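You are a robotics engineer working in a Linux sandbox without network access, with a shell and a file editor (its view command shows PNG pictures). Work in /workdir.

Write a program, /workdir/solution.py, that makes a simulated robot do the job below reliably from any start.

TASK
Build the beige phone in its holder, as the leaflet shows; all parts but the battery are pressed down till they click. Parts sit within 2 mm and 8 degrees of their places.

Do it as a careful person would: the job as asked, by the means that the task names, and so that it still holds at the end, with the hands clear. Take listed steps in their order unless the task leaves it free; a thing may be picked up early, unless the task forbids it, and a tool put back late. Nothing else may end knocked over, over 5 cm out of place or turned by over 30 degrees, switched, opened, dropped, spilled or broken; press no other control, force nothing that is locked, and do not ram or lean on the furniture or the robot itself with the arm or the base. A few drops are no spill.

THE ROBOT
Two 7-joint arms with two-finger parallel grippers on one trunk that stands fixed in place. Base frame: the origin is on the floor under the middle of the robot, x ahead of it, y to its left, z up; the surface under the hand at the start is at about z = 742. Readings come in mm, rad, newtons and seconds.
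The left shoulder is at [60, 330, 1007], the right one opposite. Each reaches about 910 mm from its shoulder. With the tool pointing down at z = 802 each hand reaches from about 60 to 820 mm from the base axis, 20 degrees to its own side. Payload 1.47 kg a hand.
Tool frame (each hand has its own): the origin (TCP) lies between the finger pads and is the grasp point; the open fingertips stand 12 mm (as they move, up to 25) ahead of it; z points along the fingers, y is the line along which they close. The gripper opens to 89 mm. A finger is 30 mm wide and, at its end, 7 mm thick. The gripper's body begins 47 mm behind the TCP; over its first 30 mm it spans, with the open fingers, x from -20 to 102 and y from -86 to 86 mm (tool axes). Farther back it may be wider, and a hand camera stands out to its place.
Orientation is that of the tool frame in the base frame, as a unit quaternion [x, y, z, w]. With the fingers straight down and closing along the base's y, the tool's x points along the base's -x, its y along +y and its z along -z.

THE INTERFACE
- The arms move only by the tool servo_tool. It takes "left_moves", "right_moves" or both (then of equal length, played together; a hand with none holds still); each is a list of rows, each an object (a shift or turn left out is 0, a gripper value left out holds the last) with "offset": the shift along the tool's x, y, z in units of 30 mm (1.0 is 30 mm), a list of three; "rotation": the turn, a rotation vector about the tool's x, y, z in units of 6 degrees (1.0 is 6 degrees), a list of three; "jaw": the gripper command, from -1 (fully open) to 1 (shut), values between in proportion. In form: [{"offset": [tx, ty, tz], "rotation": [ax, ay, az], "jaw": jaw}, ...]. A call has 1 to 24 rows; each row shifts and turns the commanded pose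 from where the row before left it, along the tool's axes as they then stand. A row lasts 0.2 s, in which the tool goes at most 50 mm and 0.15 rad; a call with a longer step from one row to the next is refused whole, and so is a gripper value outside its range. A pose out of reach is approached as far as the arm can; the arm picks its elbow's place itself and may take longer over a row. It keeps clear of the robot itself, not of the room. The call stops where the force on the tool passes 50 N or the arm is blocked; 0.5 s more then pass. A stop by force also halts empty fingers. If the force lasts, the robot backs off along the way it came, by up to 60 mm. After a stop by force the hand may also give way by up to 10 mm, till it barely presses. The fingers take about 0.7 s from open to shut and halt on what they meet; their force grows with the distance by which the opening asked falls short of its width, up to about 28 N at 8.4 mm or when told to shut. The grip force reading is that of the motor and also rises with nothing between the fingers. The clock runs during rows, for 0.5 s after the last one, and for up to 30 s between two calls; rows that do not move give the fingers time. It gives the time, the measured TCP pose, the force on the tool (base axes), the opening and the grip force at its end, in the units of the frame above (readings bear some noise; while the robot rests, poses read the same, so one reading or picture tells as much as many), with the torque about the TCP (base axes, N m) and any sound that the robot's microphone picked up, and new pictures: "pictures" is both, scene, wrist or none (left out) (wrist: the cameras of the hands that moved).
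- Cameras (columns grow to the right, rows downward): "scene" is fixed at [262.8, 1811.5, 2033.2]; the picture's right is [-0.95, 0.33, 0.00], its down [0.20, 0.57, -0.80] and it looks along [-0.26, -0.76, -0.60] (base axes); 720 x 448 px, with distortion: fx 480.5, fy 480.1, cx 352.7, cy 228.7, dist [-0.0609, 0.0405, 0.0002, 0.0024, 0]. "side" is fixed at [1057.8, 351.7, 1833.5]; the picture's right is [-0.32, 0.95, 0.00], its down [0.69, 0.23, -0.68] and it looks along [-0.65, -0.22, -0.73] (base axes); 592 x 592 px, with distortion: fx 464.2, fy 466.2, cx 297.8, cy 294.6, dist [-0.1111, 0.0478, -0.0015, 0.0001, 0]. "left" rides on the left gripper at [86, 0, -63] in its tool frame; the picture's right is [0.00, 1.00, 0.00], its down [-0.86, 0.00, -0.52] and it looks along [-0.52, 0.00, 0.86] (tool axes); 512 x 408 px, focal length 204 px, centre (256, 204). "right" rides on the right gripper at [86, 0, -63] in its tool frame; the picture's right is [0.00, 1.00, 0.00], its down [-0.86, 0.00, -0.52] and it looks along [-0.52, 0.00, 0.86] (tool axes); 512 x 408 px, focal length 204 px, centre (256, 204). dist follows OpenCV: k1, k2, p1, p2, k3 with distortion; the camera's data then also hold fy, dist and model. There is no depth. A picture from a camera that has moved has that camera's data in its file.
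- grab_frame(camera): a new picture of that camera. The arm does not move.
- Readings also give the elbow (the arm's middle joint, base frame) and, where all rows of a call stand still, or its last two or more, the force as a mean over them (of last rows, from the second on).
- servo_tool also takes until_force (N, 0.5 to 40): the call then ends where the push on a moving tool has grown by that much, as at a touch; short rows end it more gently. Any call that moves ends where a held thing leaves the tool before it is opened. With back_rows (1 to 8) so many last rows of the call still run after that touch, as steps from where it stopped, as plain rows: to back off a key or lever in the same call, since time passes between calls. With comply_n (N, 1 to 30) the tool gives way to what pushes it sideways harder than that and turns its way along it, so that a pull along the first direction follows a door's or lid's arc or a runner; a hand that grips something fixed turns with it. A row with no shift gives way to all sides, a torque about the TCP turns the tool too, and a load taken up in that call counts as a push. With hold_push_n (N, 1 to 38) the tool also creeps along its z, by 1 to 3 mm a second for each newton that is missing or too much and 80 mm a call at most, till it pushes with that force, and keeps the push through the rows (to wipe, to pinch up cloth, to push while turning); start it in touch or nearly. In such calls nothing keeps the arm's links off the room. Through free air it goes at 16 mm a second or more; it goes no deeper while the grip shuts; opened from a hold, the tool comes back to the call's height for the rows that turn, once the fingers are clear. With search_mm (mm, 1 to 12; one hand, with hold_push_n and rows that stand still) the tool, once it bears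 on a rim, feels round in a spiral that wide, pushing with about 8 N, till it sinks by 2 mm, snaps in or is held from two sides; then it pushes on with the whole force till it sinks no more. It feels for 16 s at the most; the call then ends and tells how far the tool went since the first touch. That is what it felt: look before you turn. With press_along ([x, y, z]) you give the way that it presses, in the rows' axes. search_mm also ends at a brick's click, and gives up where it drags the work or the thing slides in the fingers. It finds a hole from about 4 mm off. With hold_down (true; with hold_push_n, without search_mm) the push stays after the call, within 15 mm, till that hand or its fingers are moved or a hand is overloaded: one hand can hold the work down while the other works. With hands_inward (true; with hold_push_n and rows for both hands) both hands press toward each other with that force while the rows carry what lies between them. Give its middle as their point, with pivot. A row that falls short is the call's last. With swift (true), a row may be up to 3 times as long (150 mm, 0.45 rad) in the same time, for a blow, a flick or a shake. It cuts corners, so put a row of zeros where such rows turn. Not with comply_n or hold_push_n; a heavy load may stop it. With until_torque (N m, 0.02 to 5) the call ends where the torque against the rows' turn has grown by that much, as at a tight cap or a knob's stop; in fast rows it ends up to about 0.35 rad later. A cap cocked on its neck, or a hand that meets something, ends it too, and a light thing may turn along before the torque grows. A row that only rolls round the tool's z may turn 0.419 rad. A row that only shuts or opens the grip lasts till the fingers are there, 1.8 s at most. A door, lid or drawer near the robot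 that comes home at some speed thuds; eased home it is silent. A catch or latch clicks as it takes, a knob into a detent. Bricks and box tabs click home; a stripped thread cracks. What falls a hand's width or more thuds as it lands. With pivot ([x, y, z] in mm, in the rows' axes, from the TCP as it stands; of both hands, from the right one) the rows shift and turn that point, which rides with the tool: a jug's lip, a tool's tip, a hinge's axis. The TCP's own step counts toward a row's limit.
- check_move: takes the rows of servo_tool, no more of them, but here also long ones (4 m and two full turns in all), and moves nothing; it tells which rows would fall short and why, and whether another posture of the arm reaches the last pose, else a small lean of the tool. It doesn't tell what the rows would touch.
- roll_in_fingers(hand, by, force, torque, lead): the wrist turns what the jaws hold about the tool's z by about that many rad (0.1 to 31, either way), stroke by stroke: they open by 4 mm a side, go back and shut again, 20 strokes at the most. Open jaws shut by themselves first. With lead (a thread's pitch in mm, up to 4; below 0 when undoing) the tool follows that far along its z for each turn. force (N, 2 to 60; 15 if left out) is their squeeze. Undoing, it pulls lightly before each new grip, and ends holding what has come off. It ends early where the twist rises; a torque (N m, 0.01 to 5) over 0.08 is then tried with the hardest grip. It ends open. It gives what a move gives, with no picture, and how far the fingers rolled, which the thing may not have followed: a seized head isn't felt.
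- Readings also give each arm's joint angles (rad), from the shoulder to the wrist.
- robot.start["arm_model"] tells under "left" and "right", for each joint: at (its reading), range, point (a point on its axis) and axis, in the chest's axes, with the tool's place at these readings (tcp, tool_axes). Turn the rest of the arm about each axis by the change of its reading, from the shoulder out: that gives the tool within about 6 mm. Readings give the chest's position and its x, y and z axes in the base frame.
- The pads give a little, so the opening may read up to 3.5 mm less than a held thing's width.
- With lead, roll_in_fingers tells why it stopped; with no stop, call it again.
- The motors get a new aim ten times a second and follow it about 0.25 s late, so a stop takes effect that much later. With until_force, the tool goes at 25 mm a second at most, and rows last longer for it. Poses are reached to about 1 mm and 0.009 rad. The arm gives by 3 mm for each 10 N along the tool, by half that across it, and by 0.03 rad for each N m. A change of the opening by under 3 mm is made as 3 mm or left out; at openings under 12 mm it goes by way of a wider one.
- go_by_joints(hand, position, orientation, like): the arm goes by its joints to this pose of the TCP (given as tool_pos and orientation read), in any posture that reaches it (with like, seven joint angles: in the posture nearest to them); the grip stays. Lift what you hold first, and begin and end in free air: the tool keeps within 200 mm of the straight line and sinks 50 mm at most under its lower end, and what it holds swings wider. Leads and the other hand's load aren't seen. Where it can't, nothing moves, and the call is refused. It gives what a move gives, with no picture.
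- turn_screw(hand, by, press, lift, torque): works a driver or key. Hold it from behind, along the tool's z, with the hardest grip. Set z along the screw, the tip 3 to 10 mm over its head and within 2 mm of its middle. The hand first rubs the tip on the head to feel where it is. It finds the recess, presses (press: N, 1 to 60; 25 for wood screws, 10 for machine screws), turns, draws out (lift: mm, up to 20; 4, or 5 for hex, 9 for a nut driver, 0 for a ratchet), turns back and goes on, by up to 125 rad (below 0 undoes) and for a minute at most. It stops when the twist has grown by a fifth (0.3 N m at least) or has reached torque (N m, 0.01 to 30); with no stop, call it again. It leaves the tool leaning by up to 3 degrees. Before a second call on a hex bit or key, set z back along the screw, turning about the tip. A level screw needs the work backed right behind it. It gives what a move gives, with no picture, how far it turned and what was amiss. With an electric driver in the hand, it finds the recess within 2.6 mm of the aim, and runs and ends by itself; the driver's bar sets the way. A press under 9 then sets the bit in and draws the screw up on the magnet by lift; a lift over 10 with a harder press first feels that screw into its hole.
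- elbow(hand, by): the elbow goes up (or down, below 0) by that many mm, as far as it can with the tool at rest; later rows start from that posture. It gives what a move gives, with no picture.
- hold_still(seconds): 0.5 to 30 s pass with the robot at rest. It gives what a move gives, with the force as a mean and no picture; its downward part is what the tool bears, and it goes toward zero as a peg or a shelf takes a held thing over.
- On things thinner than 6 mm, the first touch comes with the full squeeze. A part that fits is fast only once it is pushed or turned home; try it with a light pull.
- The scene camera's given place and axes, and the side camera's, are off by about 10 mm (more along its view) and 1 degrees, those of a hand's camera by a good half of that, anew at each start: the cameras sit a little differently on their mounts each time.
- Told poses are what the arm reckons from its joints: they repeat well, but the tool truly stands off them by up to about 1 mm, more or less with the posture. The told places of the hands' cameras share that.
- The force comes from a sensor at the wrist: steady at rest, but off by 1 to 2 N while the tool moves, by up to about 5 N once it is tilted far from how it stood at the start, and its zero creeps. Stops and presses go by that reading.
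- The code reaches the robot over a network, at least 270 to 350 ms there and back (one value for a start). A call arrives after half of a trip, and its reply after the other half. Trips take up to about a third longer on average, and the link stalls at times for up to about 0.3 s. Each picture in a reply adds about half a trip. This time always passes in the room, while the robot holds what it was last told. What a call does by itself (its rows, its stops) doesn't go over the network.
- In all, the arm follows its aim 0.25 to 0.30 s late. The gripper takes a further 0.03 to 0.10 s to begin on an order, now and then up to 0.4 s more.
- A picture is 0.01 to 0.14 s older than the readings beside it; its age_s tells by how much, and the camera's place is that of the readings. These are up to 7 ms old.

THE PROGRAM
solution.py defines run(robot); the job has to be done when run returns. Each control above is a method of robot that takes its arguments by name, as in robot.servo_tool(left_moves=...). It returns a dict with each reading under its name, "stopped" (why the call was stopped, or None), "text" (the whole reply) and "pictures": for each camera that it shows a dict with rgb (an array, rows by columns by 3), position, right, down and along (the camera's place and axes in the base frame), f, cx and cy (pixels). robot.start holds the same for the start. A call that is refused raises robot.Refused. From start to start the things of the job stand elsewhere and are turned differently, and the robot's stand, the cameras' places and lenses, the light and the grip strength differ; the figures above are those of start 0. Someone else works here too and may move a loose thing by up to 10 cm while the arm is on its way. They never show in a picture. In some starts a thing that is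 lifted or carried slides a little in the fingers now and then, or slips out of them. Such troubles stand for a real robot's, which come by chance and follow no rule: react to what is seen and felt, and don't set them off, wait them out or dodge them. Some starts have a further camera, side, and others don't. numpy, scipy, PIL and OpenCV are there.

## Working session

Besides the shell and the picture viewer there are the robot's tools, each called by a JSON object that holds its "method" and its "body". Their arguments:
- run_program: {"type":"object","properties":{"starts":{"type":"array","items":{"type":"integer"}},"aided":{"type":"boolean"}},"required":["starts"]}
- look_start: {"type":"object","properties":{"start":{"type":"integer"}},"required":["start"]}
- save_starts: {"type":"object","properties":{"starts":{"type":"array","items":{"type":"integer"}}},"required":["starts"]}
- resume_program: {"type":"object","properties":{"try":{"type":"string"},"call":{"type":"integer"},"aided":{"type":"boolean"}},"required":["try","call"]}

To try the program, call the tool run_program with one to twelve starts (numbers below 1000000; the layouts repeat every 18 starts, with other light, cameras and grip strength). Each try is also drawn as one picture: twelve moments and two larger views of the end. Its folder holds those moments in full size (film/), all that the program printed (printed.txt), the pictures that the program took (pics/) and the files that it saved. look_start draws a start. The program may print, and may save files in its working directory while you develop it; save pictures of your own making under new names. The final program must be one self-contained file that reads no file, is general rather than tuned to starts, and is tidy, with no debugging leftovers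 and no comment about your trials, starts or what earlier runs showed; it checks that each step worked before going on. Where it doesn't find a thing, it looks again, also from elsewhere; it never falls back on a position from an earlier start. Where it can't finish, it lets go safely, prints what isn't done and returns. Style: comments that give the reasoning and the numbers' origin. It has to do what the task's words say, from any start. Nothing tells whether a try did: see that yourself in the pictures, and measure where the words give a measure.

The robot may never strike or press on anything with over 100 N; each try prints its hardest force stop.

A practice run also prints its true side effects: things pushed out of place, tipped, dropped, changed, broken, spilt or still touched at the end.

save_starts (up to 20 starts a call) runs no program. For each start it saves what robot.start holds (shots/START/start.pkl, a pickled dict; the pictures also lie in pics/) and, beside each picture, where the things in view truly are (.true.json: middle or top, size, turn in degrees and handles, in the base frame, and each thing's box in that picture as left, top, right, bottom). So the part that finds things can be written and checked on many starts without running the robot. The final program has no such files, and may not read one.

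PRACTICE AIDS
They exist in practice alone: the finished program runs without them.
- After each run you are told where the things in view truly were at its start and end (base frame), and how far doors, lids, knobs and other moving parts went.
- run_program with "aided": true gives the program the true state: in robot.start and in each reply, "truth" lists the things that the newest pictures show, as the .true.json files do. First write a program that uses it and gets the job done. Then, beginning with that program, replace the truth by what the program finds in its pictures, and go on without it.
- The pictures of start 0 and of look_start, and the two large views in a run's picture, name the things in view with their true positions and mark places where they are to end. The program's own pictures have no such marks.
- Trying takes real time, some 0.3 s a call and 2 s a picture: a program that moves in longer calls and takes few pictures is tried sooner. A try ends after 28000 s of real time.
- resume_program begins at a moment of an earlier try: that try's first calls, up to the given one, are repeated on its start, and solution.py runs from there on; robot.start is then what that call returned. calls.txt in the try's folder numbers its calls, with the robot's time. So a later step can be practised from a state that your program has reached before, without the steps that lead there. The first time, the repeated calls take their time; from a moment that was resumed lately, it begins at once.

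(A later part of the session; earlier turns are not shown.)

```bash
cd /workdir; cat src/e_zparts.py src/f_search.py src/f_zframe.py
```

```text
# ---------------------------------------------------------------------------------------------
# The parts, in the leaflet's order
# ---------------------------------------------------------------------------------------------
POCKET_FLOOR = RIM - 1.5
CLICK_TRAVEL = 1.5  # a part lies this far above its seat till it is pressed home

# Two opposite faces to grip: the direction across them, their middle, how far apart and how long they are,
# the heights of their lower and upper edges, and how much worse they are to grip than flat faces at the middle.
Faces = namedtuple('Faces', 'angle x y width length foot top cost', defaults=[0.0])


# A round patch on a part's top, the axis about which the part could be taken for turned, and the patch's least contrast.
Mark = namedtuple('Mark', 'x y radius axis least')
Find = namedtuple('Find', 'pose score')
NOT_FOUND = Find(None, -np.inf)


def sides(width, length, top):
    return [Faces(0, 0, 0, width, min(length, 24), 0, top), Faces(90, 0, 0, length, min(width, 24), 0, top)]


def all_round(y, diameter, foot, top):
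    return [Faces(angle, 0, y, diameter, 3, foot, top, 0.5) for angle in range(0, 180, 30)]


class Part:
    """`period` is the least turn that leaves it the same, and `press` the spot on its top to press on."""

    def __init__(self, name, place, period, grips, press, mark=None):
        self.name, self.period, self.grips, self.prisms = name, period, grips, SHAPES[name]
        self.seat, self.press, self.mark = pose(position=place), press, mark
        self.rest = shifted(self.seat, UP * (CLICK_TRAVEL if press else 0))
        self.pose, self.fitted, self.detours = None, False, 0
        self.trust = 0.0  # what it adds to the score that a hand has just put it there
        self.size = np.ptp(np.concatenate([prism.corners for prism in self.prisms]), axis=0)
        self.area, self.small = self.size[:2].prod(), self.size[:2].max() < 20
        self.middle = np.array([0, 0, 0.6 * self.size[2]])
        self.rough, self.fine, self.finest = (Sketch(self.prisms, count) for count in (50, 200, 700))
        tops = self.fine.shown[-1] & (self.fine.normals[:, 2] > 0)
        share = np.bincount(self.fine.paints[tops], self.fine.areas[tops], len(PAINTS)) / self.fine.areas[tops].sum()
        self.paints = np.flatnonzero(share > 0.08)
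        # The ways that it may lie. Only small parts are thick enough to stay on a side or on their top.
        step = 30 if self.small else 15 if self.size[:2].max() < 60 else 9
        faces = [turn('x', 180), turn('x', 90)] + [turn('y', 90)] * (period > 90)
        faces += [turn('x', -90), turn('y', -90)] * (period > 180)
        self.lies = np.concatenate([turn('z', np.arange(0, period, step))]
                                   + [turn('z', np.arange(0, 360, 30)) @ face for face in faces if self.small])

    def upper_side(self, place):
        """The part's own axis that points up the most."""
        return np.eye(3)[np.abs(place[2, :3]).argmax()] * np.sign(place[2, :3])

    def laid_flat(self, place):
        """The pose turned about the part's middle onto the face that it most nearly lies on."""
        rotation = place[:3, :3] @ Rotation.align_vectors([place[2, :3]], [self.upper_side(place)])[0].as_matrix()
        return pose(rotation, carry(place, self.middle) - rotation @ self.middle)

    def spin(self, place):
        """How far it is turned from the way that it goes in."""
        return wrap(bearing(place[..., :3, 0]), self.period)

    def lies_in_place(self):
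        """A part that is pressed finds its seat from 2 mm off; the battery has to lie within that by itself."""
        offset = np.linalg.norm(self.pose[:2, 3] - self.seat[:2, 3])
        return (offset < (2.3 if self.press else 1.4) and abs(self.spin(self.pose)) < (9 if self.press else 2)
                and tilt_of(self.pose) < (20 if self.press else 4))

    def apart(self, a, b):
        """Roughly how far the part's rim moves from one pose to the other."""
        relative = a[:3, :3].T @ b[:3, :3]
        angle = np.radians(np.hypot(self.spin(relative), tilt_of(relative)))
        return np.linalg.norm(carry(a, self.middle) - carry(b, self.middle)) + angle * self.size[:2].max() / 2


def leaflet():
    """The places are measured on the frame. The boards are gripped on their chips, the flex cable on its pad."""
    return [
        Part('port board', (1.5, -63, POCKET_FLOOR), 360, [Faces(0, 0, -5.3, 24, 7.4, 0, 4)], (0, -3, 4)),
        Part('main board', (9, 46, POCKET_FLOOR), 360, [Faces(0, 0, 5.7, 44, 19.6, 0, 4)], (0, 1, 4)),
        Part('front camera', (-5.5, 69.5, POCKET_FLOOR), 90, sides(8, 8, 4.5), (0, 0, 5.5), Mark(0, 0, 1.9, 'x', 0.08)),
        Part('earpiece', (14.5, 69.5, POCKET_FLOOR), 180, sides(16, 8, 5), (0, 0, 5)),
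        Part('wide camera', (-24, 44.5, POCKET_FLOOR), 90, sides(11, 11, 5), (0, 0, 6)),
        Part('main camera', (-24, 65, POCKET_FLOOR), 90, sides(14, 14, 6), (0, 0, 7)),
        Part('speaker box', (23.2, -61.5, POCKET_FLOOR), 360, sides(14, 17, 5), (0, 0, 5)),
        Part('headphone socket', (-17, -65, POCKET_FLOOR), 360, sides(7, 14, 5), (0, 0, 5)),
        Part('vibration motor', (-27.5, -59.5, POCKET_FLOOR), 1, all_round(0, 9, 0, 4), (0, 0, 4.5)),
        Part('battery', (-0.5, -11, POCKET_FLOOR), 360, sides(58, 76, 6), None, Mark(17.5, 28.5, 4.5, 'z', 0.1)),
        Part('flex cable', (3.5, -11, 26), 180,
             [Faces(0, 0, 0, 14, 24, 3.5, 6), *[Faces(0, 0, y, 13, 5.5, 0, 4, 4.0) for y in (-47.75, 47.75)]], (0, 0, 6)),
        Part('lower cover', (1.2, -63.3, RIM), 360, [Faces(0, 0, 0, 52, 20, 5, 6)], (0, 0, 6)),
        Part('upper cover', (10.5, 52.5, RIM), 360, [Faces(0, 0, 0, 48, 24, 0, 6), Faces(90, 0, 0, 45, 24, 5, 6)],
             (0, 0, 6)),
        Part('back shell', (0, 0, RIM), 360, [Faces(0, 0, 0, 72, 24, 0, 8.5), *all_round(-6, 38, 13, 19)], (0, 0, 19)),
        Part('camera window', (-24, 55, RIM + 8.5), 180, sides(19, 38, 2.6), (0, 0, 2.6))]


class Search:
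    """Looks for one part in some views, given what else lies on the bench."""
    LEVEL = np.array([1, 1, 0.3, 0, 0, 1])  # which of x, y, z and the turns about them a climb may change
    FREE = np.ones(6)
    FLOOR = BARE_BENCH.grown(-1)
    LEANS = Rotation.from_rotvec([towards(way) * tilt for way in range(0, 360, 30) for tilt in (15, 30, 45)],
                                 degrees=True).as_matrix()

    def __init__(self, part, views, things):
        self.part, self.views = part, views
        self.heights = Heights(things, BARE_BENCH).grown(1)
        self.coarse = max(1.5, part.size[:2].min() / 8)
        for view in views:
            view.expect(things)

    def settled(self, poses, sketch):
        """The poses raised out of the bench, or lowered till they lie on something."""
        least, most = (-heights.gaps(poses, sketch.hull) for heights in (self.FLOOR, self.heights))
        return shifted(poses, np.clip(0, least - 0.3, most + 0.3)[:, None] * UP)

    def shares(self, poses, count):
        """How much each view counts for each pose: the `count` nearest that have it in sight."""
        middles = poses[:, :3, :3] @ self.part.middle + poses[:, :3, 3]
        ring = self.part.size[:2].mean() / 2 * towards(np.arange(0, 360, 72)) + 3 * UP
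        shares = []
        for view in self.views:
            in_sight = view.project(inverse(view.camera) @ poses_of(np.eye(3), middles), ring)[2].mean(1)
            line = view.camera[:3, 3] - middles
            shares.append(in_sight ** 3 * 1e4 * line[:, 2] / np.linalg.norm(line, axis=1) ** 3)
        shares = np.array(shares)
        shares *= shares >= np.sort(shares, 0)[-min(count, len(shares))]
        return shares / (shares.sum(0) + 0.01)

    def scores(self, poses, shares, sketch):
        """The scores for each mm2 of the part's outline, so that they mean much the same for all parts."""
        total = np.zeros(len(poses))
        for view, share in zip(self.views, shares):
            for chunk in np.array_split(np.flatnonzero(share > 0), 1 + np.count_nonzero(share) // 2000):
                if len(chunk):
                    total[chunk] += share[chunk] * view.score(sketch, poses[chunk])
        return total / self.part.area

    def climb(self, poses, sketch, freedom, first, last, rounds, tries=16):
        """Improves each pose by random steps that shrink from `first` to `last` mm. The best comes first."""
        poses = self.settled(np.array(poses), sketch)
        shares = self.shares(poses, 3)
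        scores, index = self.scores(poses, shares, sketch), np.arange(len(poses))
        levers = np.r_[1, 1, 1, 2 / np.array([self.part.size[1], self.part.size[0], self.part.size[:2].max()])]
        for step in np.geomspace(first, last, rounds):
            count = len(poses) * tries
            steps = RANDOM.normal(size=(count, 6)) * step * freedom * levers * (RANDOM.random((count, 6)) < 0.6)
            tried = np.repeat(poses, tries, 0)
            tilts = Rotation.from_rotvec(steps[:, 3:] * (1, 1, 0)).as_matrix()
            turned = Rotation.from_rotvec(steps[:, 3:] * UP).as_matrix() @ tried[:, :3, :3] @ tilts
            tried[:, :3, 3] += steps[:, :3] + (tried[:, :3, :3] - turned) @ self.part.middle
            tried[:, :3, :3] = turned
            tried = self.settled(tried, sketch)
            gained = self.scores(tried, np.repeat(shares, tries, 1), sketch).reshape(-1, tries)
            better = gained.max(1) > scores
            poses[better] = tried[index * tries + gained.argmax(1)][better]
            scores = np.maximum(scores, gained.max(1))
        order = np.argsort(-scores)
        return poses[order], scores[order]

    def spots(self, low, high, ruled_out):
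        """The points between these bounds round which the views show most of the part's paints, unexplained."""
        step, width = 2.0, self.part.size[:2].min()
        grid = np.concatenate(np.meshgrid(*map(np.arange, low, high, (step, step)), [0.0]), -1)
        grid[..., 2] = self.heights.at(grid) + 3
        gains, weights = np.zeros((2, *grid.shape[:2]), np.float32)
        for view in self.views:
            pixels, _, free = view.project(inverse(view.camera)[None], grid.reshape(-1, 3))
            weight = free.reshape(gains.shape) * (150 / np.linalg.norm(grid - view.camera[:3, 3], axis=-1)) ** 6
            used = weight > 0.03
            pixels = pixels[0, used.ravel()]
            seen = sample(view.behind, pixels)
            own = np.max([paint_fit(seen[:, :3], paint) for paint in self.part.paints], 0)
            edge = sample(view.edges, 2 * pixels + 0.5)[:, ::2].sum(1) * sample(view.plain, pixels)
            gains[used] += weight[used] * (np.maximum(own - seen[:, 3], 0) + 8 * edge * (own > 0))
            weights[used] += weight[used]
        gains /= weights + 0.01
        # Taking off the wider surroundings, and sharpening the peaks, keeps large things from crowding the part out.
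        patch = cv2.GaussianBlur(gains, (0, 0), width / step / 4) - 0.7 * cv2.GaussianBlur(gains, (0, 0), width / step)
        patch = 2 * patch - cv2.dilate(patch, np.ones((int(width / step) | 1,) * 2))
        for place in ruled_out:
            patch[np.linalg.norm(grid[..., :2] - place[:2, 3], axis=-1) < 20] = 0
        stride = max(1, round(width / step / 5))
        patch, grid = patch[::stride, ::stride].ravel(), grid[::stride, ::stride].reshape(-1, 3)
        best = np.argsort(-patch)[:300]
        return grid[best[patch[best] > 0.2]]

    def guesses(self, spots, turns):
        return poses_of(turns, spots[:, None] - turns @ self.part.middle)

    def best_apart(self, poses, scores, count):
        """The best poses that differ from each other."""
        kept, least = [], self.part.size[:2].min() / 3
        for candidate in poses[np.argsort(-scores)[:40 * count]]:
            if len(kept) < count and all(self.part.apart(candidate, other) > least for other in kept):
                kept.append(candidate)
        return np.array(kept)

    def polish(self, level, leaning):
        """The best of these level and these leaning poses, fitted finely, and its score."""
        part = self.part
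        leaning = self.climb(leaning, part.fine, self.FREE, 1.0, 0.15, 16, 24)[0][0]
        # The free climb often ends level too, and nearer to the truth.
        level, level_scores = self.climb([*level, part.laid_flat(leaning)], part.finest, self.LEVEL, 0.5, 0.1, 10)
        leaning, leaning_scores = self.climb([leaning], part.finest, self.FREE, 0.5, 0.1, 14, 24)
        if leaning_scores[0] > level_scores[0] + 2 * part.size[:2].sum() / part.area:  # by chance it gains less
            return Find(leaning[0], leaning_scores[0])
        return Find(level[0], level_scores[0])

    def near(self, place):
        """The best fit close to this pose."""
        part = self.part
        level = self.climb([part.laid_flat(place)] * 3, part.fine, self.LEVEL, 1.2, 0.15, 12)[0]
        return self.polish(level[:1], [place, level[0]])

    def within(self, low, high, ruled_out=()):
        """The best fit between these bounds, lying in any way."""
        part, spots = self.part, self.spots(low, high, ruled_out)
        if not len(spots):
            return NOT_FOUND
        poses = self.settled(self.guesses(spots, part.lies), part.rough)
        poses = self.best_apart(poses, self.scores(poses, self.shares(poses, 2), part.rough), 24)
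        poses = self.best_apart(*self.climb(poses, part.rough, self.LEVEL, self.coarse, 0.7, 8), 6)
        level = self.climb(poses, part.fine, self.LEVEL, 0.8, 0.15, 10)[0]
        # A part may also lean on something, any way round.
        poses = np.concatenate([self.guesses(carry(each, [part.middle]), self.LEANS @ each[:3, :3]) for each in level[:4]])
        poses = np.r_[level[:2], self.climb(poses, part.rough, self.LEVEL, self.coarse, 1.0, 2, 8)[0][:14]]
        return self.polish(level[:2], self.climb(poses, part.rough, self.FREE, self.coarse, 0.6, 10)[0][:4])

    def mark_contrast(self, place):
        """By how much the part's mark differs in lightness from the ring round it, in the view that shows it best."""
        x, y, radius = self.part.mark[:3]
        ring = towards(np.arange(0, 360, 20))
        points = (x, y, self.part.size[2]) + radius * np.concatenate([share * ring for share in (0.3, 0.6, 1.3, 1.55)])
        contrasts = [0.0]
        for view in self.views:
            camera = inverse(place) @ view.camera
            pixels, _, free = view.project(inverse(camera)[None], points)
            if camera[2, 3] > 0.5 * np.linalg.norm(camera[:3, 3]) and free.all():
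                inner, outer = sample(view.colours, pixels)[..., 0].reshape(2, -1)
                contrasts.append(abs(inner.mean() - np.median(outer)))
        return max(contrasts)

    def by_its_mark(self, find):
        """Some parts look much the same turned over or round. Then only a small mark tells which way they lie."""
        part = self.part
        if part.mark is None or find.pose is None or abs(find.pose[2, 2]) < 0.7:
            return find
        twin = find.pose @ pose(None, part.middle) @ pose(turn(part.mark.axis, 180)) @ pose(None, -part.middle)
        both = [find.pose, self.climb([twin], part.finest, self.LEVEL, 0.5, 0.1, 12)[0][0]]
        # No mark in sight speaks for the side that would not show one.
        contrasts = [self.mark_contrast(each) if each[2, 2] > 0 else part.mark.least for each in both]
        self.debug = contrasts  #D
        return find._replace(pose=both[1]) if contrasts[1] > contrasts[0] and contrasts[1] >= part.mark.least else find


# ---------------------------------------------------------------------------------------------
# Finding the phone's frame, and calibrating a hand's camera on the edges of its pockets
# ---------------------------------------------------------------------------------------------
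POCKET_PLAY = 0.6  # a pocket is this much wider than its part
POCKETS = [(9, 46, 44, 31), (1.5, -63, 24, 18), (14.5, 69.5, 16, 8), (-5.5, 69.5, 8, 8), (-24, 65, 14, 14),
           (-24, 44.5, 11, 11), (-17, -65, 7, 14), (-27.5, -59.5, 9, 9), (23.2, -61.5, 14, 17), (-0.5, -11, 58, 76)]


def clear_of_hand(shot):
    """1 for the pixels that the hand does not hide, else 0."""
    depth = draw(shot, [(hand_shape(shot.opening), shot.tool)])[1]
    return cv2.resize((depth > 1000).astype(np.uint8), shot.rgb.shape[1::-1], interpolation=cv2.INTER_NEAREST)


def find_mat(shots):
    """The middle of the largest blue patch at table height in front of the robot, or None."""
    grid = level_grid((600, 0), 600, 5.0, 0.0)
    blue = np.zeros(grid.shape[:2], np.uint8)
    for shot in shots:
        blue |= sample(is_mat_blue(shot.rgb).astype(np.uint8), shot.pixels(grid))
    count, labels, stats, _ = cv2.connectedComponentsWithStats(blue)
    if count < 2 or stats[1:, cv2.CC_STAT_AREA].max() < 800:  # an eighth of the mat
        return None
    patch = grid[labels == 1 + stats[1:, cv2.CC_STAT_AREA].argmax()]
    return cv2.minAreaRect(patch[:, :2].astype(np.float32))[0]


def match_frame(shot, near, half, turns, scales):
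    """Slides a drawing of the frame over the shot, seen from above. Returns the best score, pose and scale."""
    grid = level_grid(near, half + 110, 1.0, RIM)
    # The least of the three colours is high on the grey frame, and low on the black holder and the blue mat.
    view = sample(shot.rgb.min(2).astype(np.float32) * clear_of_hand(shot), shot.pixels(grid))
    drawing = np.zeros((441, 441), np.float32)  # two pixels a millimetre
    for (x, y, width, length), shade in [((0, 0, 71, 154), 1.0)] + [(pocket, 0.6) for pocket in POCKETS]:
        drawing[round(220 + 2 * y - length):round(221 + 2 * y + length),
                round(220 + 2 * x - width):round(221 + 2 * x + width)] = shade
    drawing = cv2.GaussianBlur(drawing, (0, 0), 1.5)

    def detail(image):
        return image - 0.8 * cv2.GaussianBlur(image, (0, 0), 6)

    grain = np.indices(view.shape).sum(0) % 2  # keeps the correlation defined where nothing is in view
    view, best = detail(view + grain.astype(np.float32)), (-1.0, None, 1.0)
    for angle, scale in zip(*combinations(turns, scales)):
        warp = cv2.getRotationMatrix2D((220, 220), -float(angle), scale / 2)
        warp[:, 2] -= 110
        scores = cv2.matchTemplate(view, detail(cv2.warpAffine(drawing, warp, (221, 221))), cv2.TM_CCOEFF_NORMED)
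        row, column = np.unravel_index(scores.argmax(), scores.shape)
        if scores[row, column] > best[0]:
            best = (scores[row, column], pose(turn('z', angle), grid[row + 110, column + 110] * (1, 1, 0)), scale)
    return best


def pocket_edges():
    """Points on the pockets' upper edges, and at each the direction to the brighter rim."""
    points, normals = [], []
    for pocket in np.array(POCKETS):
        middle, half = pocket[:2], (pocket[2:] + POCKET_PLAY) / 2
        for normal in np.array([(1, 0), (-1, 0), (0, 1), (0, -1)]):
            along = normal[::-1]
            length = abs(along @ half) - 1.5
            for offset in np.linspace(-length, length, int(length) + 1):
                points.append([*(middle + normal * half + along * offset), RIM])
                normals.append([*normal, 0])
    return np.array(points), np.array(normals, float)


def find_edges(shot, points, normals, reach):
    """Looks across each edge, `reach` mm either way, for the steepest rise in brightness.

    Returns which edges were in view, which were found, and their pixels."""
    step, span = 0.1, 8
    offsets = np.arange(-reach - step * span / 2, reach + step * span / 2 + 0.01, step)
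    pixels = shot.pixels(points[:, None] + normals[:, None] * offsets[:, None])
    grey = cv2.cvtColor(shot.rgb, cv2.COLOR_RGB2GRAY).astype(np.float32)
    profile = np.log(np.maximum(sample(grey, pixels, cv2.INTER_CUBIC), 0) + 10)
    rise = profile[:, span:] - profile[:, :-span]
    best = rise.argmax(1)
    in_view = sample(cv2.erode(clear_of_hand(shot), np.ones((9, 9), np.uint8)), pixels).min(1) > 0
    found = in_view & (rise.max(1) > 0.05) & (best > 0) & (best < rise.shape[1] - 1)
    return in_view, found, pixels[np.arange(len(points)), best + span // 2]


def fit_frame(arm, shots, matches=None):
    """Fits the arm's camera mount and origin to the pockets' edges. Returns the share that agree to 0.5 mm.

    The origin keeps its height: it cannot be told from the camera's, and is set by touch. `matches` give a first guess."""
    points, normals = pocket_edges()
    first_origin, first_mount = arm.origin, arm.mount

    def apply(values):
        arm.mount = first_mount @ pose(turn('xyz', *values[3:6]), values[:3])
        arm.origin = first_origin @ pose(turn('z', values[8]), (*values[6:8], 0))

    def misses():
        return np.concatenate([((shot.on_level(pixels[found], RIM) - points[found]) * normals[found]).sum(1)
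                               for shot, (_, found, pixels) in zip(shots, edges)])

    def residuals(values):
        apply(values)
        # Weak pulls toward the first guess settle what these shots leave open.
        return np.r_[misses(), values[:3] / 10, values[3:6]]

    values = np.zeros(9)
    if matches:
        every = np.ones(len(points), bool)
        edges = [(every, every, shot.pixels(carry(frame, points * (scale, scale, 1))))
                 for shot, (_, frame, scale) in zip(shots, matches)]
    else:
        edges = [find_edges(shot, points, normals, 1.0) for shot in shots]
    for reach in (2.5, 1.5, 1.0, 1.0) if matches else (1.0, 1.0):
        values = least_squares(residuals, values, loss='soft_l1', f_scale=reach / 5).x
        apply(values)
        edges = [find_edges(shot, points, normals, reach) for shot in shots]
    log('cal', arm.side, values, np.median(np.abs(misses())))  #D
    return (np.abs(misses()) < 0.5).sum() / max(sum(in_view.sum() for in_view, _, _ in edges), 100)


def white_balance(shots):
    """The factors for red, green and blue that make the frame grey."""
    colours = np.concatenate([
        shot.rgb[::2, ::2][draw(shot, [(BENCH, np.eye(4)), (hand_shape(shot.opening), shot.tool)])[0]
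                           == PAINT_NAMES.index('frame')] for shot in shots]).astype(np.float32)
    return np.median(colours[:, 1:2] / np.maximum(colours, 1), 0)
```

```bash
cd /workdir; cat src/g_plan.py
```

```text
# ---------------------------------------------------------------------------------------------
# Planning. Each choice is made by trying many poses of the hand against a map of heights.
# Costs have no unit: 1 is a slight drawback, and 5 a serious one.
# ---------------------------------------------------------------------------------------------
LEAST_LEAN, MOST_LEAN = -30, 66  # beyond these the camera or the wrist meets the table
MOST_DROP = 1.8                  # a part let go this far above its pocket still finds its way in
NEXT_KIT = [box(-420, -308, -204, 150, 0, 30, 'black'), box(-420, -296, 42, 140, 0, 90, 'black')]  # on the grey mat
GRIP_ROOM, RELEASE_ROOM = 8.0, 5.0  # how much wider than the part the fingers open


def grid_points(*ranges):
    return np.stack(combinations(*ranges), 1)


BODY = np.concatenate([  # the palm, the camera, the wrist, and all places that the sixth joint may take
    grid_points([-20, 0, 20], np.linspace(-86, 86, 13), [-47]), grid_points([50, 75, 102], np.linspace(-40, 40, 5), [-47]),
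    grid_points([115], np.linspace(-40, 40, 5), [-77]),
    *[towards(np.arange(0, 360, 30)) * (45, 60, 0) - back * UP for back in (77, 110, 150, 200)],
    towards(np.arange(0, 360, 20)) * (WRIST_OFFSET + 50) - WRIST_BEHIND_TCP * UP])


def finger_points(narrow, wide):
    """Points on the fingers, at all openings between these two."""
    half, across = FINGER_HALF_WIDTH, np.linspace(narrow / 2, wide / 2 + FINGER_THICKNESS, 5 + int((wide - narrow) / 16))
    one = np.concatenate([
        grid_points(np.linspace(-half, half, 11), across, [0]), grid_points([-half, half], across[::2], [-3, -7, -12, -20]),
        *[grid_points([-half, 0, half], [wide / 2 + thickness], [-back]) for back, thickness in ((12, 9), (25, 16), (50, 45))]])
    return np.r_[one, one * (1, -1, 1)] + max(tip_depth(narrow), tip_depth(wide)) * UP


def cheapest(costs, further_costs):
    """The index and the value of the least sum. The further costs are dear, and are worked out only as needed."""
    order = np.argsort(costs)[:np.isfinite(costs).sum()]
    best, least = None, np.inf
    for first in range(0, len(order), 1000):
        batch = order[first:first + 1000]
        if costs[batch[0]] >= least:
            break
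        sums = costs[batch] + further_costs(batch)
        if sums.min() < least:
            best, least = batch[sums.argmin()], sums.min()
    return best, least


def barred(wrong):
    return np.where(wrong, np.inf, 0.0)


class Room:
    """Where the hand may go among these things. The leaflet's foot is taken to stand at y = `leaflet`."""

    def __init__(self, things, leaflet):
        heights = Heights([*things, (NEXT_KIT, np.eye(4))], BARE_BENCH)
        y = Heights.LOW[1] + Heights.STEP * np.arange(len(heights.map), dtype=np.float32)
        heights.map = np.maximum(heights.map, 1.75 * (y[:, None] - np.float32(leaflet)))  # it leans back by 30 degrees
        self.tight, self.easy, self.wide = (heights.grown(by) for by in (0.5, 2.0, 8.0))

    def body_cost(self, tools):
        gap = self.wide.gaps(tools, BODY)
        return barred(gap < 3) + np.maximum(12 - gap, 0) / 9

    def way(self, arm, goal, opening):
        """Poses that take the hand, and what it holds, up and across to above the goal."""
        points = np.r_[BODY, finger_points(*sorted((opening, arm.opening)))]
        if arm.load:
            points = np.r_[points, carry(arm.load[1], arm.load[0].fine.points)]
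        way = arm.sweep_to(goal)
        for _ in range(3):
            beyond = np.maximum(-arm.spare_reach(way[1:-1]) - 3, 0)
            way[1:-1, :3, 3] -= beyond[:, None] * towards(bearing(arm.flanges(way[1:-1])))
            # It passes 12 mm over what is known, and over any part that may have come to lie in the way.
            gaps = np.minimum(self.wide.gaps(way, points), carry_all(way, points)[..., 2].min(1) - 16)
            needed = way[:, 2, 3] + 12 - gaps
            # Humps only: it never dips between two things that it has to clear.
            humps = np.minimum(np.maximum.accumulate(needed), np.maximum.accumulate(needed[::-1])[::-1])
            way[:, 2, 3] = np.maximum(way[:, 2, 3], cv2.dilate(humps, np.ones(3)).ravel())
        return way

    def view_cost(self, tools):
        """Open fingers stay well above what is known, and above any part that may have come to lie there."""
        fingers = finger_points(FULL_OPENING, FULL_OPENING)
        return barred((self.wide.gaps(tools, np.r_[BODY, fingers]) < 10) | (carry_all(tools, fingers)[..., 2].min(1) < 22))

    def view_like(self, arm, camera, heading, lean):
        """The pose with the camera as nearly so as the arm can, and its cost."""
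        back, up, aside, more, tilt = combinations(range(0, 330, 15), (0, 30, 60), range(-60, 61, 20), (0, 10, 20), range(0, 31, 6))
        outward = towards(bearing(camera - arm.shoulder))
        rotations = (Rotation.from_rotvec(np.cross(outward, UP) * tilt[:, None], degrees=True).as_matrix()
                     @ tool_turn(heading + aside, lean + more))
        tools = poses_of(rotations, camera + up[:, None] * UP - back[:, None] * outward - rotations @ arm.mount[:3, 3])
        costs = back / 10 + up / 15 + np.abs(aside) / 15 + more / 8 + tilt / 10 + arm.strain(tools)
        best, cost = cheapest(costs, lambda batch: self.view_cost(tools[batch]))
        return tools[best], cost

    def close_view(self, arm, part, earlier):
        """The best pose for a close look at the part, from another side than the earlier ones, and its cost."""
        middle = carry(part.pose, part.middle)
        heading, lean, behind, height = combinations(range(0, 360, 20), (-24, -12, 0, 15, 30, 45), range(-50, 51, 10),
                                                     (55, 70, 85, 100, 120, 150, 190))
        lines = towards(heading) * np.tan(np.radians(behind))[:, None] + UP  # from the part to the camera
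        rotations, length = tool_turn(heading, lean), height * np.linalg.norm(lines, axis=1)
        tools = poses_of(rotations, middle + lines * height[:, None] - rotations @ arm.mount[:3, 3])
        # The picture runs from 14 degrees ahead of the tool's axis to the palm, 60 degrees behind it.
        spread = np.degrees(np.arctan((0.4 * part.size[:2].max() + 10) / length))
        costs = barred((behind + lean < spread - 14) | (behind + lean > 60 - spread)) + length / 25 + arm.strain(tools)
        costs += np.abs(arm.twist(tools) - arm.twist(arm.tool)) / 120 + np.maximum(np.abs(behind) - (30 if earlier else 5), 0) / 12
        for shot in earlier:
            other = shot.camera[:3, 3] - middle
            cosine = lines @ other / np.linalg.norm(lines, axis=1) / np.linalg.norm(other)
            costs += np.maximum(40 - np.degrees(np.arccos(np.clip(cosine, -1, 1))), 0) / 5
        rays = middle + lines[:, None] * np.arange(3, 40, 2)[:, None]
        costs += 5 * (self.easy.at(rays) > rays[..., 2]).any(1)
        best, cost = cheapest(costs, lambda batch: self.view_cost(tools[batch]))
        return tools[best], cost

    def press_pose(self, arm, spot):
        """The best pose with the shut fingertips on this spot, and its cost."""
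        tilts = [(0, 0)] + [pair for tilt in (3, 6, 10, 15, 22) for pair in ((tilt, 0), (0, tilt), (0, -tilt))]
        heading, tilt, x, y = combinations(range(0, 360, 15), range(len(tilts)), (0, 5, -5, 9, -9, 12, -12), (0, 2.5, -2.5, 4.5, -4.5))
        lean, roll = np.array(tilts)[tilt].T
        costs = (x / 12) ** 4 + (y / 4.5) ** 4 + (lean + np.abs(roll)) / 5 + 2 * (tilt > 0)
        # Tilted fingertips bear with their lower edge.
        x, y = np.where(lean > 0, -FINGER_HALF_WIDTH, x), np.where(roll != 0, FINGER_THICKNESS * np.sign(roll), y)
        rotations = tool_turn(heading, lean, roll)
        tools = poses_of(rotations, spot - np.einsum('hij,hj->hi', rotations, np.c_[x, y, np.full(len(x), tip_depth(0))]))
        costs += arm.strain(tools) + np.abs(arm.twist(tools) - arm.twist(arm.tool)) / 180
        fingers = finger_points(0, 0)

        def clearance(batch):
            return (barred(self.tight.gaps(tools[batch], fingers) < 0.3) + self.body_cost(tools[batch])
                    + 2 * (self.easy.gaps(tools[batch], fingers) < 0.3) + 0.3 * (self.wide.gaps(tools[batch], fingers) < 0.3))

        best, cost = cheapest(costs, clearance)
        return tools[best], cost


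class Grips:
    """The ways to take a part as it lies by one pair of faces: poses of the tool in the part's axes, with costs."""

    def __init__(self, part, faces, room):
        self.part, self.width, self.room = part, faces.width, room
        height, tip = faces.top - faces.foot, tip_depth(faces.width)
        spots = grid_points(np.linspace(-0.45, 0.45, 9) * faces.length, [0], np.linspace(-0.42, 0.42, 6) * height)
        middle = pose(turn('z', faces.angle + 90), (faces.x, faces.y, (faces.foot + faces.top) / 2))
        along, depth = combinations(np.arange(-21, 21.1, 1.5), np.arange(-4, 12, 0.5))
        tools, costs, self.slant = [np.zeros((0, 4, 4))], [np.zeros(0)], 0.0
        for heading, pitch in zip(*combinations((0, 180), range(0, 360, 3))):
            rotation = tool_turn(heading, pitch)
            world = (part.pose @ middle)[:3, :3] @ rotation
            _, lean, roll = tool_angles(world)
            if world[2, 2] > 0 or not LEAST_LEAN <= lean <= MOST_LEAN or abs(world[2, 1]) > 0.62 or (abs(lean) > 16 and pitch % 6):
                continue
            # The share of the faces that lies well inside the pads, against what a sure grip needs.
            x, _, z = (spots @ rotation).T
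            inside = np.minimum(FINGER_HALF_WIDTH - np.abs(x + along[:, None]), depth[:, None] - z)
            cover = np.clip(inside / 1.5, 0, 1).mean(1) * faces.length * height / (min(faces.length, 12) * min(height, 3))
            # Reaching far past the faces' lower edge gains nothing.
            down = -world[2]
            past = FINGER_HALF_WIDTH * abs(down[0]) - along * down[0] + depth * down[2] - (x * down[0] + z * down[2]).max()
            kept = (cover > 0.2) & (past < 4)
            tools.append(middle @ poses_of(rotation, -np.c_[along, 0 * along, tip - depth][kept] @ rotation.T))
            costs.append((2 / np.minimum(cover[kept], 1) - 2) + np.abs(along[kept]) / 40 + abs(lean) / 40 + abs(roll) / 20
                         + np.maximum(past[kept] - 1.5, 0) / 5 + faces.cost)
            self.slant = abs(world[2, 1])
        self.tools, self.costs = np.concatenate(tools), np.concatenate(costs)
        self.opening = min(self.width + GRIP_ROOM * (1 + self.slant), FULL_OPENING)
        corners = grid_points([-FINGER_HALF_WIDTH, FINGER_HALF_WIDTH], [-self.width / 2 - 1, self.width / 2 + 1], [tip])
        kept = room.tight.gaps(part.pose @ self.tools, corners) > -0.3
        self.tools, self.costs = self.tools[kept], self.costs[kept]
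        self.crowding = np.full(len(self.tools), np.nan)

    def pick_costs(self, indices):
        """What the things round the part add to the costs of these grips."""
        new = np.unique(indices[np.isnan(self.crowding[indices])])
        tools, fingers = self.part.pose @ self.tools[new], finger_points(self.width, self.opening)
        if len(new):
            self.crowding[new] = (barred(self.room.tight.gaps(tools, fingers) < -0.3) + self.room.body_cost(tools)
                                  + 2 * (self.room.easy.gaps(tools, fingers) < -0.3))
        return self.crowding[indices]


# A way to move a part: the tool's pose in the part's axes, and the part's pose when it is let go.
Move = namedtuple('Move', 'cost arm width opening grip goal to_place')
NO_MOVE = Move(np.inf, None, None, None, None, None, False)


def move_to_place(grips, arm):
    """The best way for this arm to take the part straight to its place with one of these grips."""
    part, room = grips.part, grips.room
    goals = part.rest @ poses_of(turn('z', np.arange(0, 360, max(part.period, 30))), np.zeros(3))
    which, goal = combinations(np.arange(len(grips.tools)), np.arange(len(goals)))
    tools = goals[goal] @ grips.tools[which]
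    lean = tool_angles(tools)[1]
    costs = ((grips.costs + arm.strain(part.pose @ grips.tools))[which] + arm.strain(tools) + np.abs(lean) / 30
             + barred(tools[:, 2, 2] > 0))
    fingers = finger_points(grips.width, grips.width + RELEASE_ROOM)

    def drop(heights, batch):
        return np.maximum(-heights.gaps(tools[batch], fingers), 0)

    def clearance(batch):
        tight = drop(room.tight, batch)
        return (grips.pick_costs(which[batch]) + barred(tight > MOST_DROP) + tight
                + 0.6 * np.minimum(drop(room.easy, batch), 3) + room.body_cost(tools[batch]))

    best, cost = cheapest(costs, clearance)
    if best is None:
        return NO_MOVE
    return Move(cost, arm, grips.width, grips.opening, grips.tools[which[best]],
                shifted(goals[goal[best]], drop(room.tight, [best]) * UP), True)


def move_to_mat(grips, arm, spot_costs, upper):
    """The best way for this arm to lay the part on the mat with this axis of it up."""
    part, room = grips.part, grips.room
    ups = upper @ grips.tools[:, :3, :3]
    if not len(ups) or abs(ups[0, 1]) > 0.3:
        return NO_MOVE
    wanted = np.degrees(np.arctan2(ups[:, 0], -ups[:, 2]))
    lean = np.clip(wanted, LEAST_LEAN, MOST_LEAN)
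    # Let go askew, a part falls onto its foot from up to 50 degrees off, but stays on a side only from under 20.
    short = np.abs(wanted - lean) / (32 if upper[2] else 14)
    hands = poses_of(tool_turn(0, lean), np.zeros(3))
    held = hands @ np.linalg.inv(grips.tools)
    lowest = carry_all(held, part.rough.hull)[..., 2].min(1)
    tips = -FINGER_HALF_WIDTH * np.abs(np.sin(np.radians(lean))) - tip_depth(grips.width) * np.cos(np.radians(lean))
    drop = np.maximum(lowest - tips, 0)
    costs = (grips.costs + arm.strain(part.pose @ grips.tools) + barred((short > 1.2) | (drop > 4))
             + 4 * short ** 2 + drop ** 2 / 4)
    x, y, heading = combinations(range(-230, 231, 15), range(-185, 126, 15), range(0, 360, 20))
    fingers = finger_points(grips.width, grips.opening)
    for _ in range(6):
        best, cost = cheapest(costs, grips.pick_costs)
        if best is None:
            break
        lying = shifted(held[best], (drop[best] - lowest[best]) * UP - carry(held[best], part.middle) * (1, 1, 0))
        goals = poses_of(turn('z', heading), np.c_[x, y, 0 * x]) @ lying
        tools = goals @ grips.tools[best]
        spot, more = cheapest(
            arm.strain(tools) + distance(goals, part.pose) / 300 + spot_costs.of_use(goals),
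            lambda batch: spot_costs.of_ground(goals[batch]) + room.body_cost(tools[batch])
            + (barred(room.easy.gaps(tools[batch], fingers) < -0.5) if part.small else 0))
        if spot is not None:
            return Move(cost + more, arm, grips.width, grips.opening, grips.tools[best], goals[spot], False)
        costs[np.abs(lean - lean[best]) < 4] = np.inf
    return NO_MOVE


class Spots:
    """Judges places on the mat to lay a part down."""

    def __init__(self, part, arms, others, keep_from):
        self.part, self.keep_from = part, keep_from
        # Other parts are drawn raised, so that they can be told from the pads.
        self.ground = Heights([(prisms, shifted(place, 20 * UP)) for prisms, place in others], BARE_BENCH).grown(6)
        reach = [arm.spare_reach(pose(tool_turn(0), part.rest[:3, 3])) for arm in arms]
        self.fitters = [arm for arm, spare in zip(arms, reach) if spare >= min(max(reach), 10)]
        margin = 16 if part.small else 4  # room for the fingers when it is taken up again
        self.footprint = grid_points(*[np.linspace(-1, 1, int(size / 8) + 5) * (size / 2 + margin) for size in part.size[:2]], [0])

    def of_use(self, goals):
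        """It should lie within easy reach of an arm that can fit it, turned as it goes in."""
        above = poses_of(tool_turn(0), goals[:, :3, 3])
        spare = np.max([arm.spare_reach(above) for arm in self.fitters], 0)
        costs = np.maximum(40 - spare, 0) / 15 + np.abs(self.part.spin(goals)) / 120
        for spot in self.keep_from:
            costs += barred(distance(goals, spot) < self.part.size.max() / 2 + 50)
        return costs

    def of_ground(self, goals):
        """Bare mat is best; a large part may also lie on pads."""
        flat = poses_of(turn('z', bearing(goals[:, :3, 0])), goals[:, :3, :3] @ self.part.middle + goals[:, :3, 3])
        under = self.ground.at(carry_all(flat, self.footprint))
        return (barred((under.max(1) > 8) | (under.min(1) < 0)) + 4 * (under > 1).mean(1)
                + (under.max(1) > 1) * (20 if self.part.small else 1))
```

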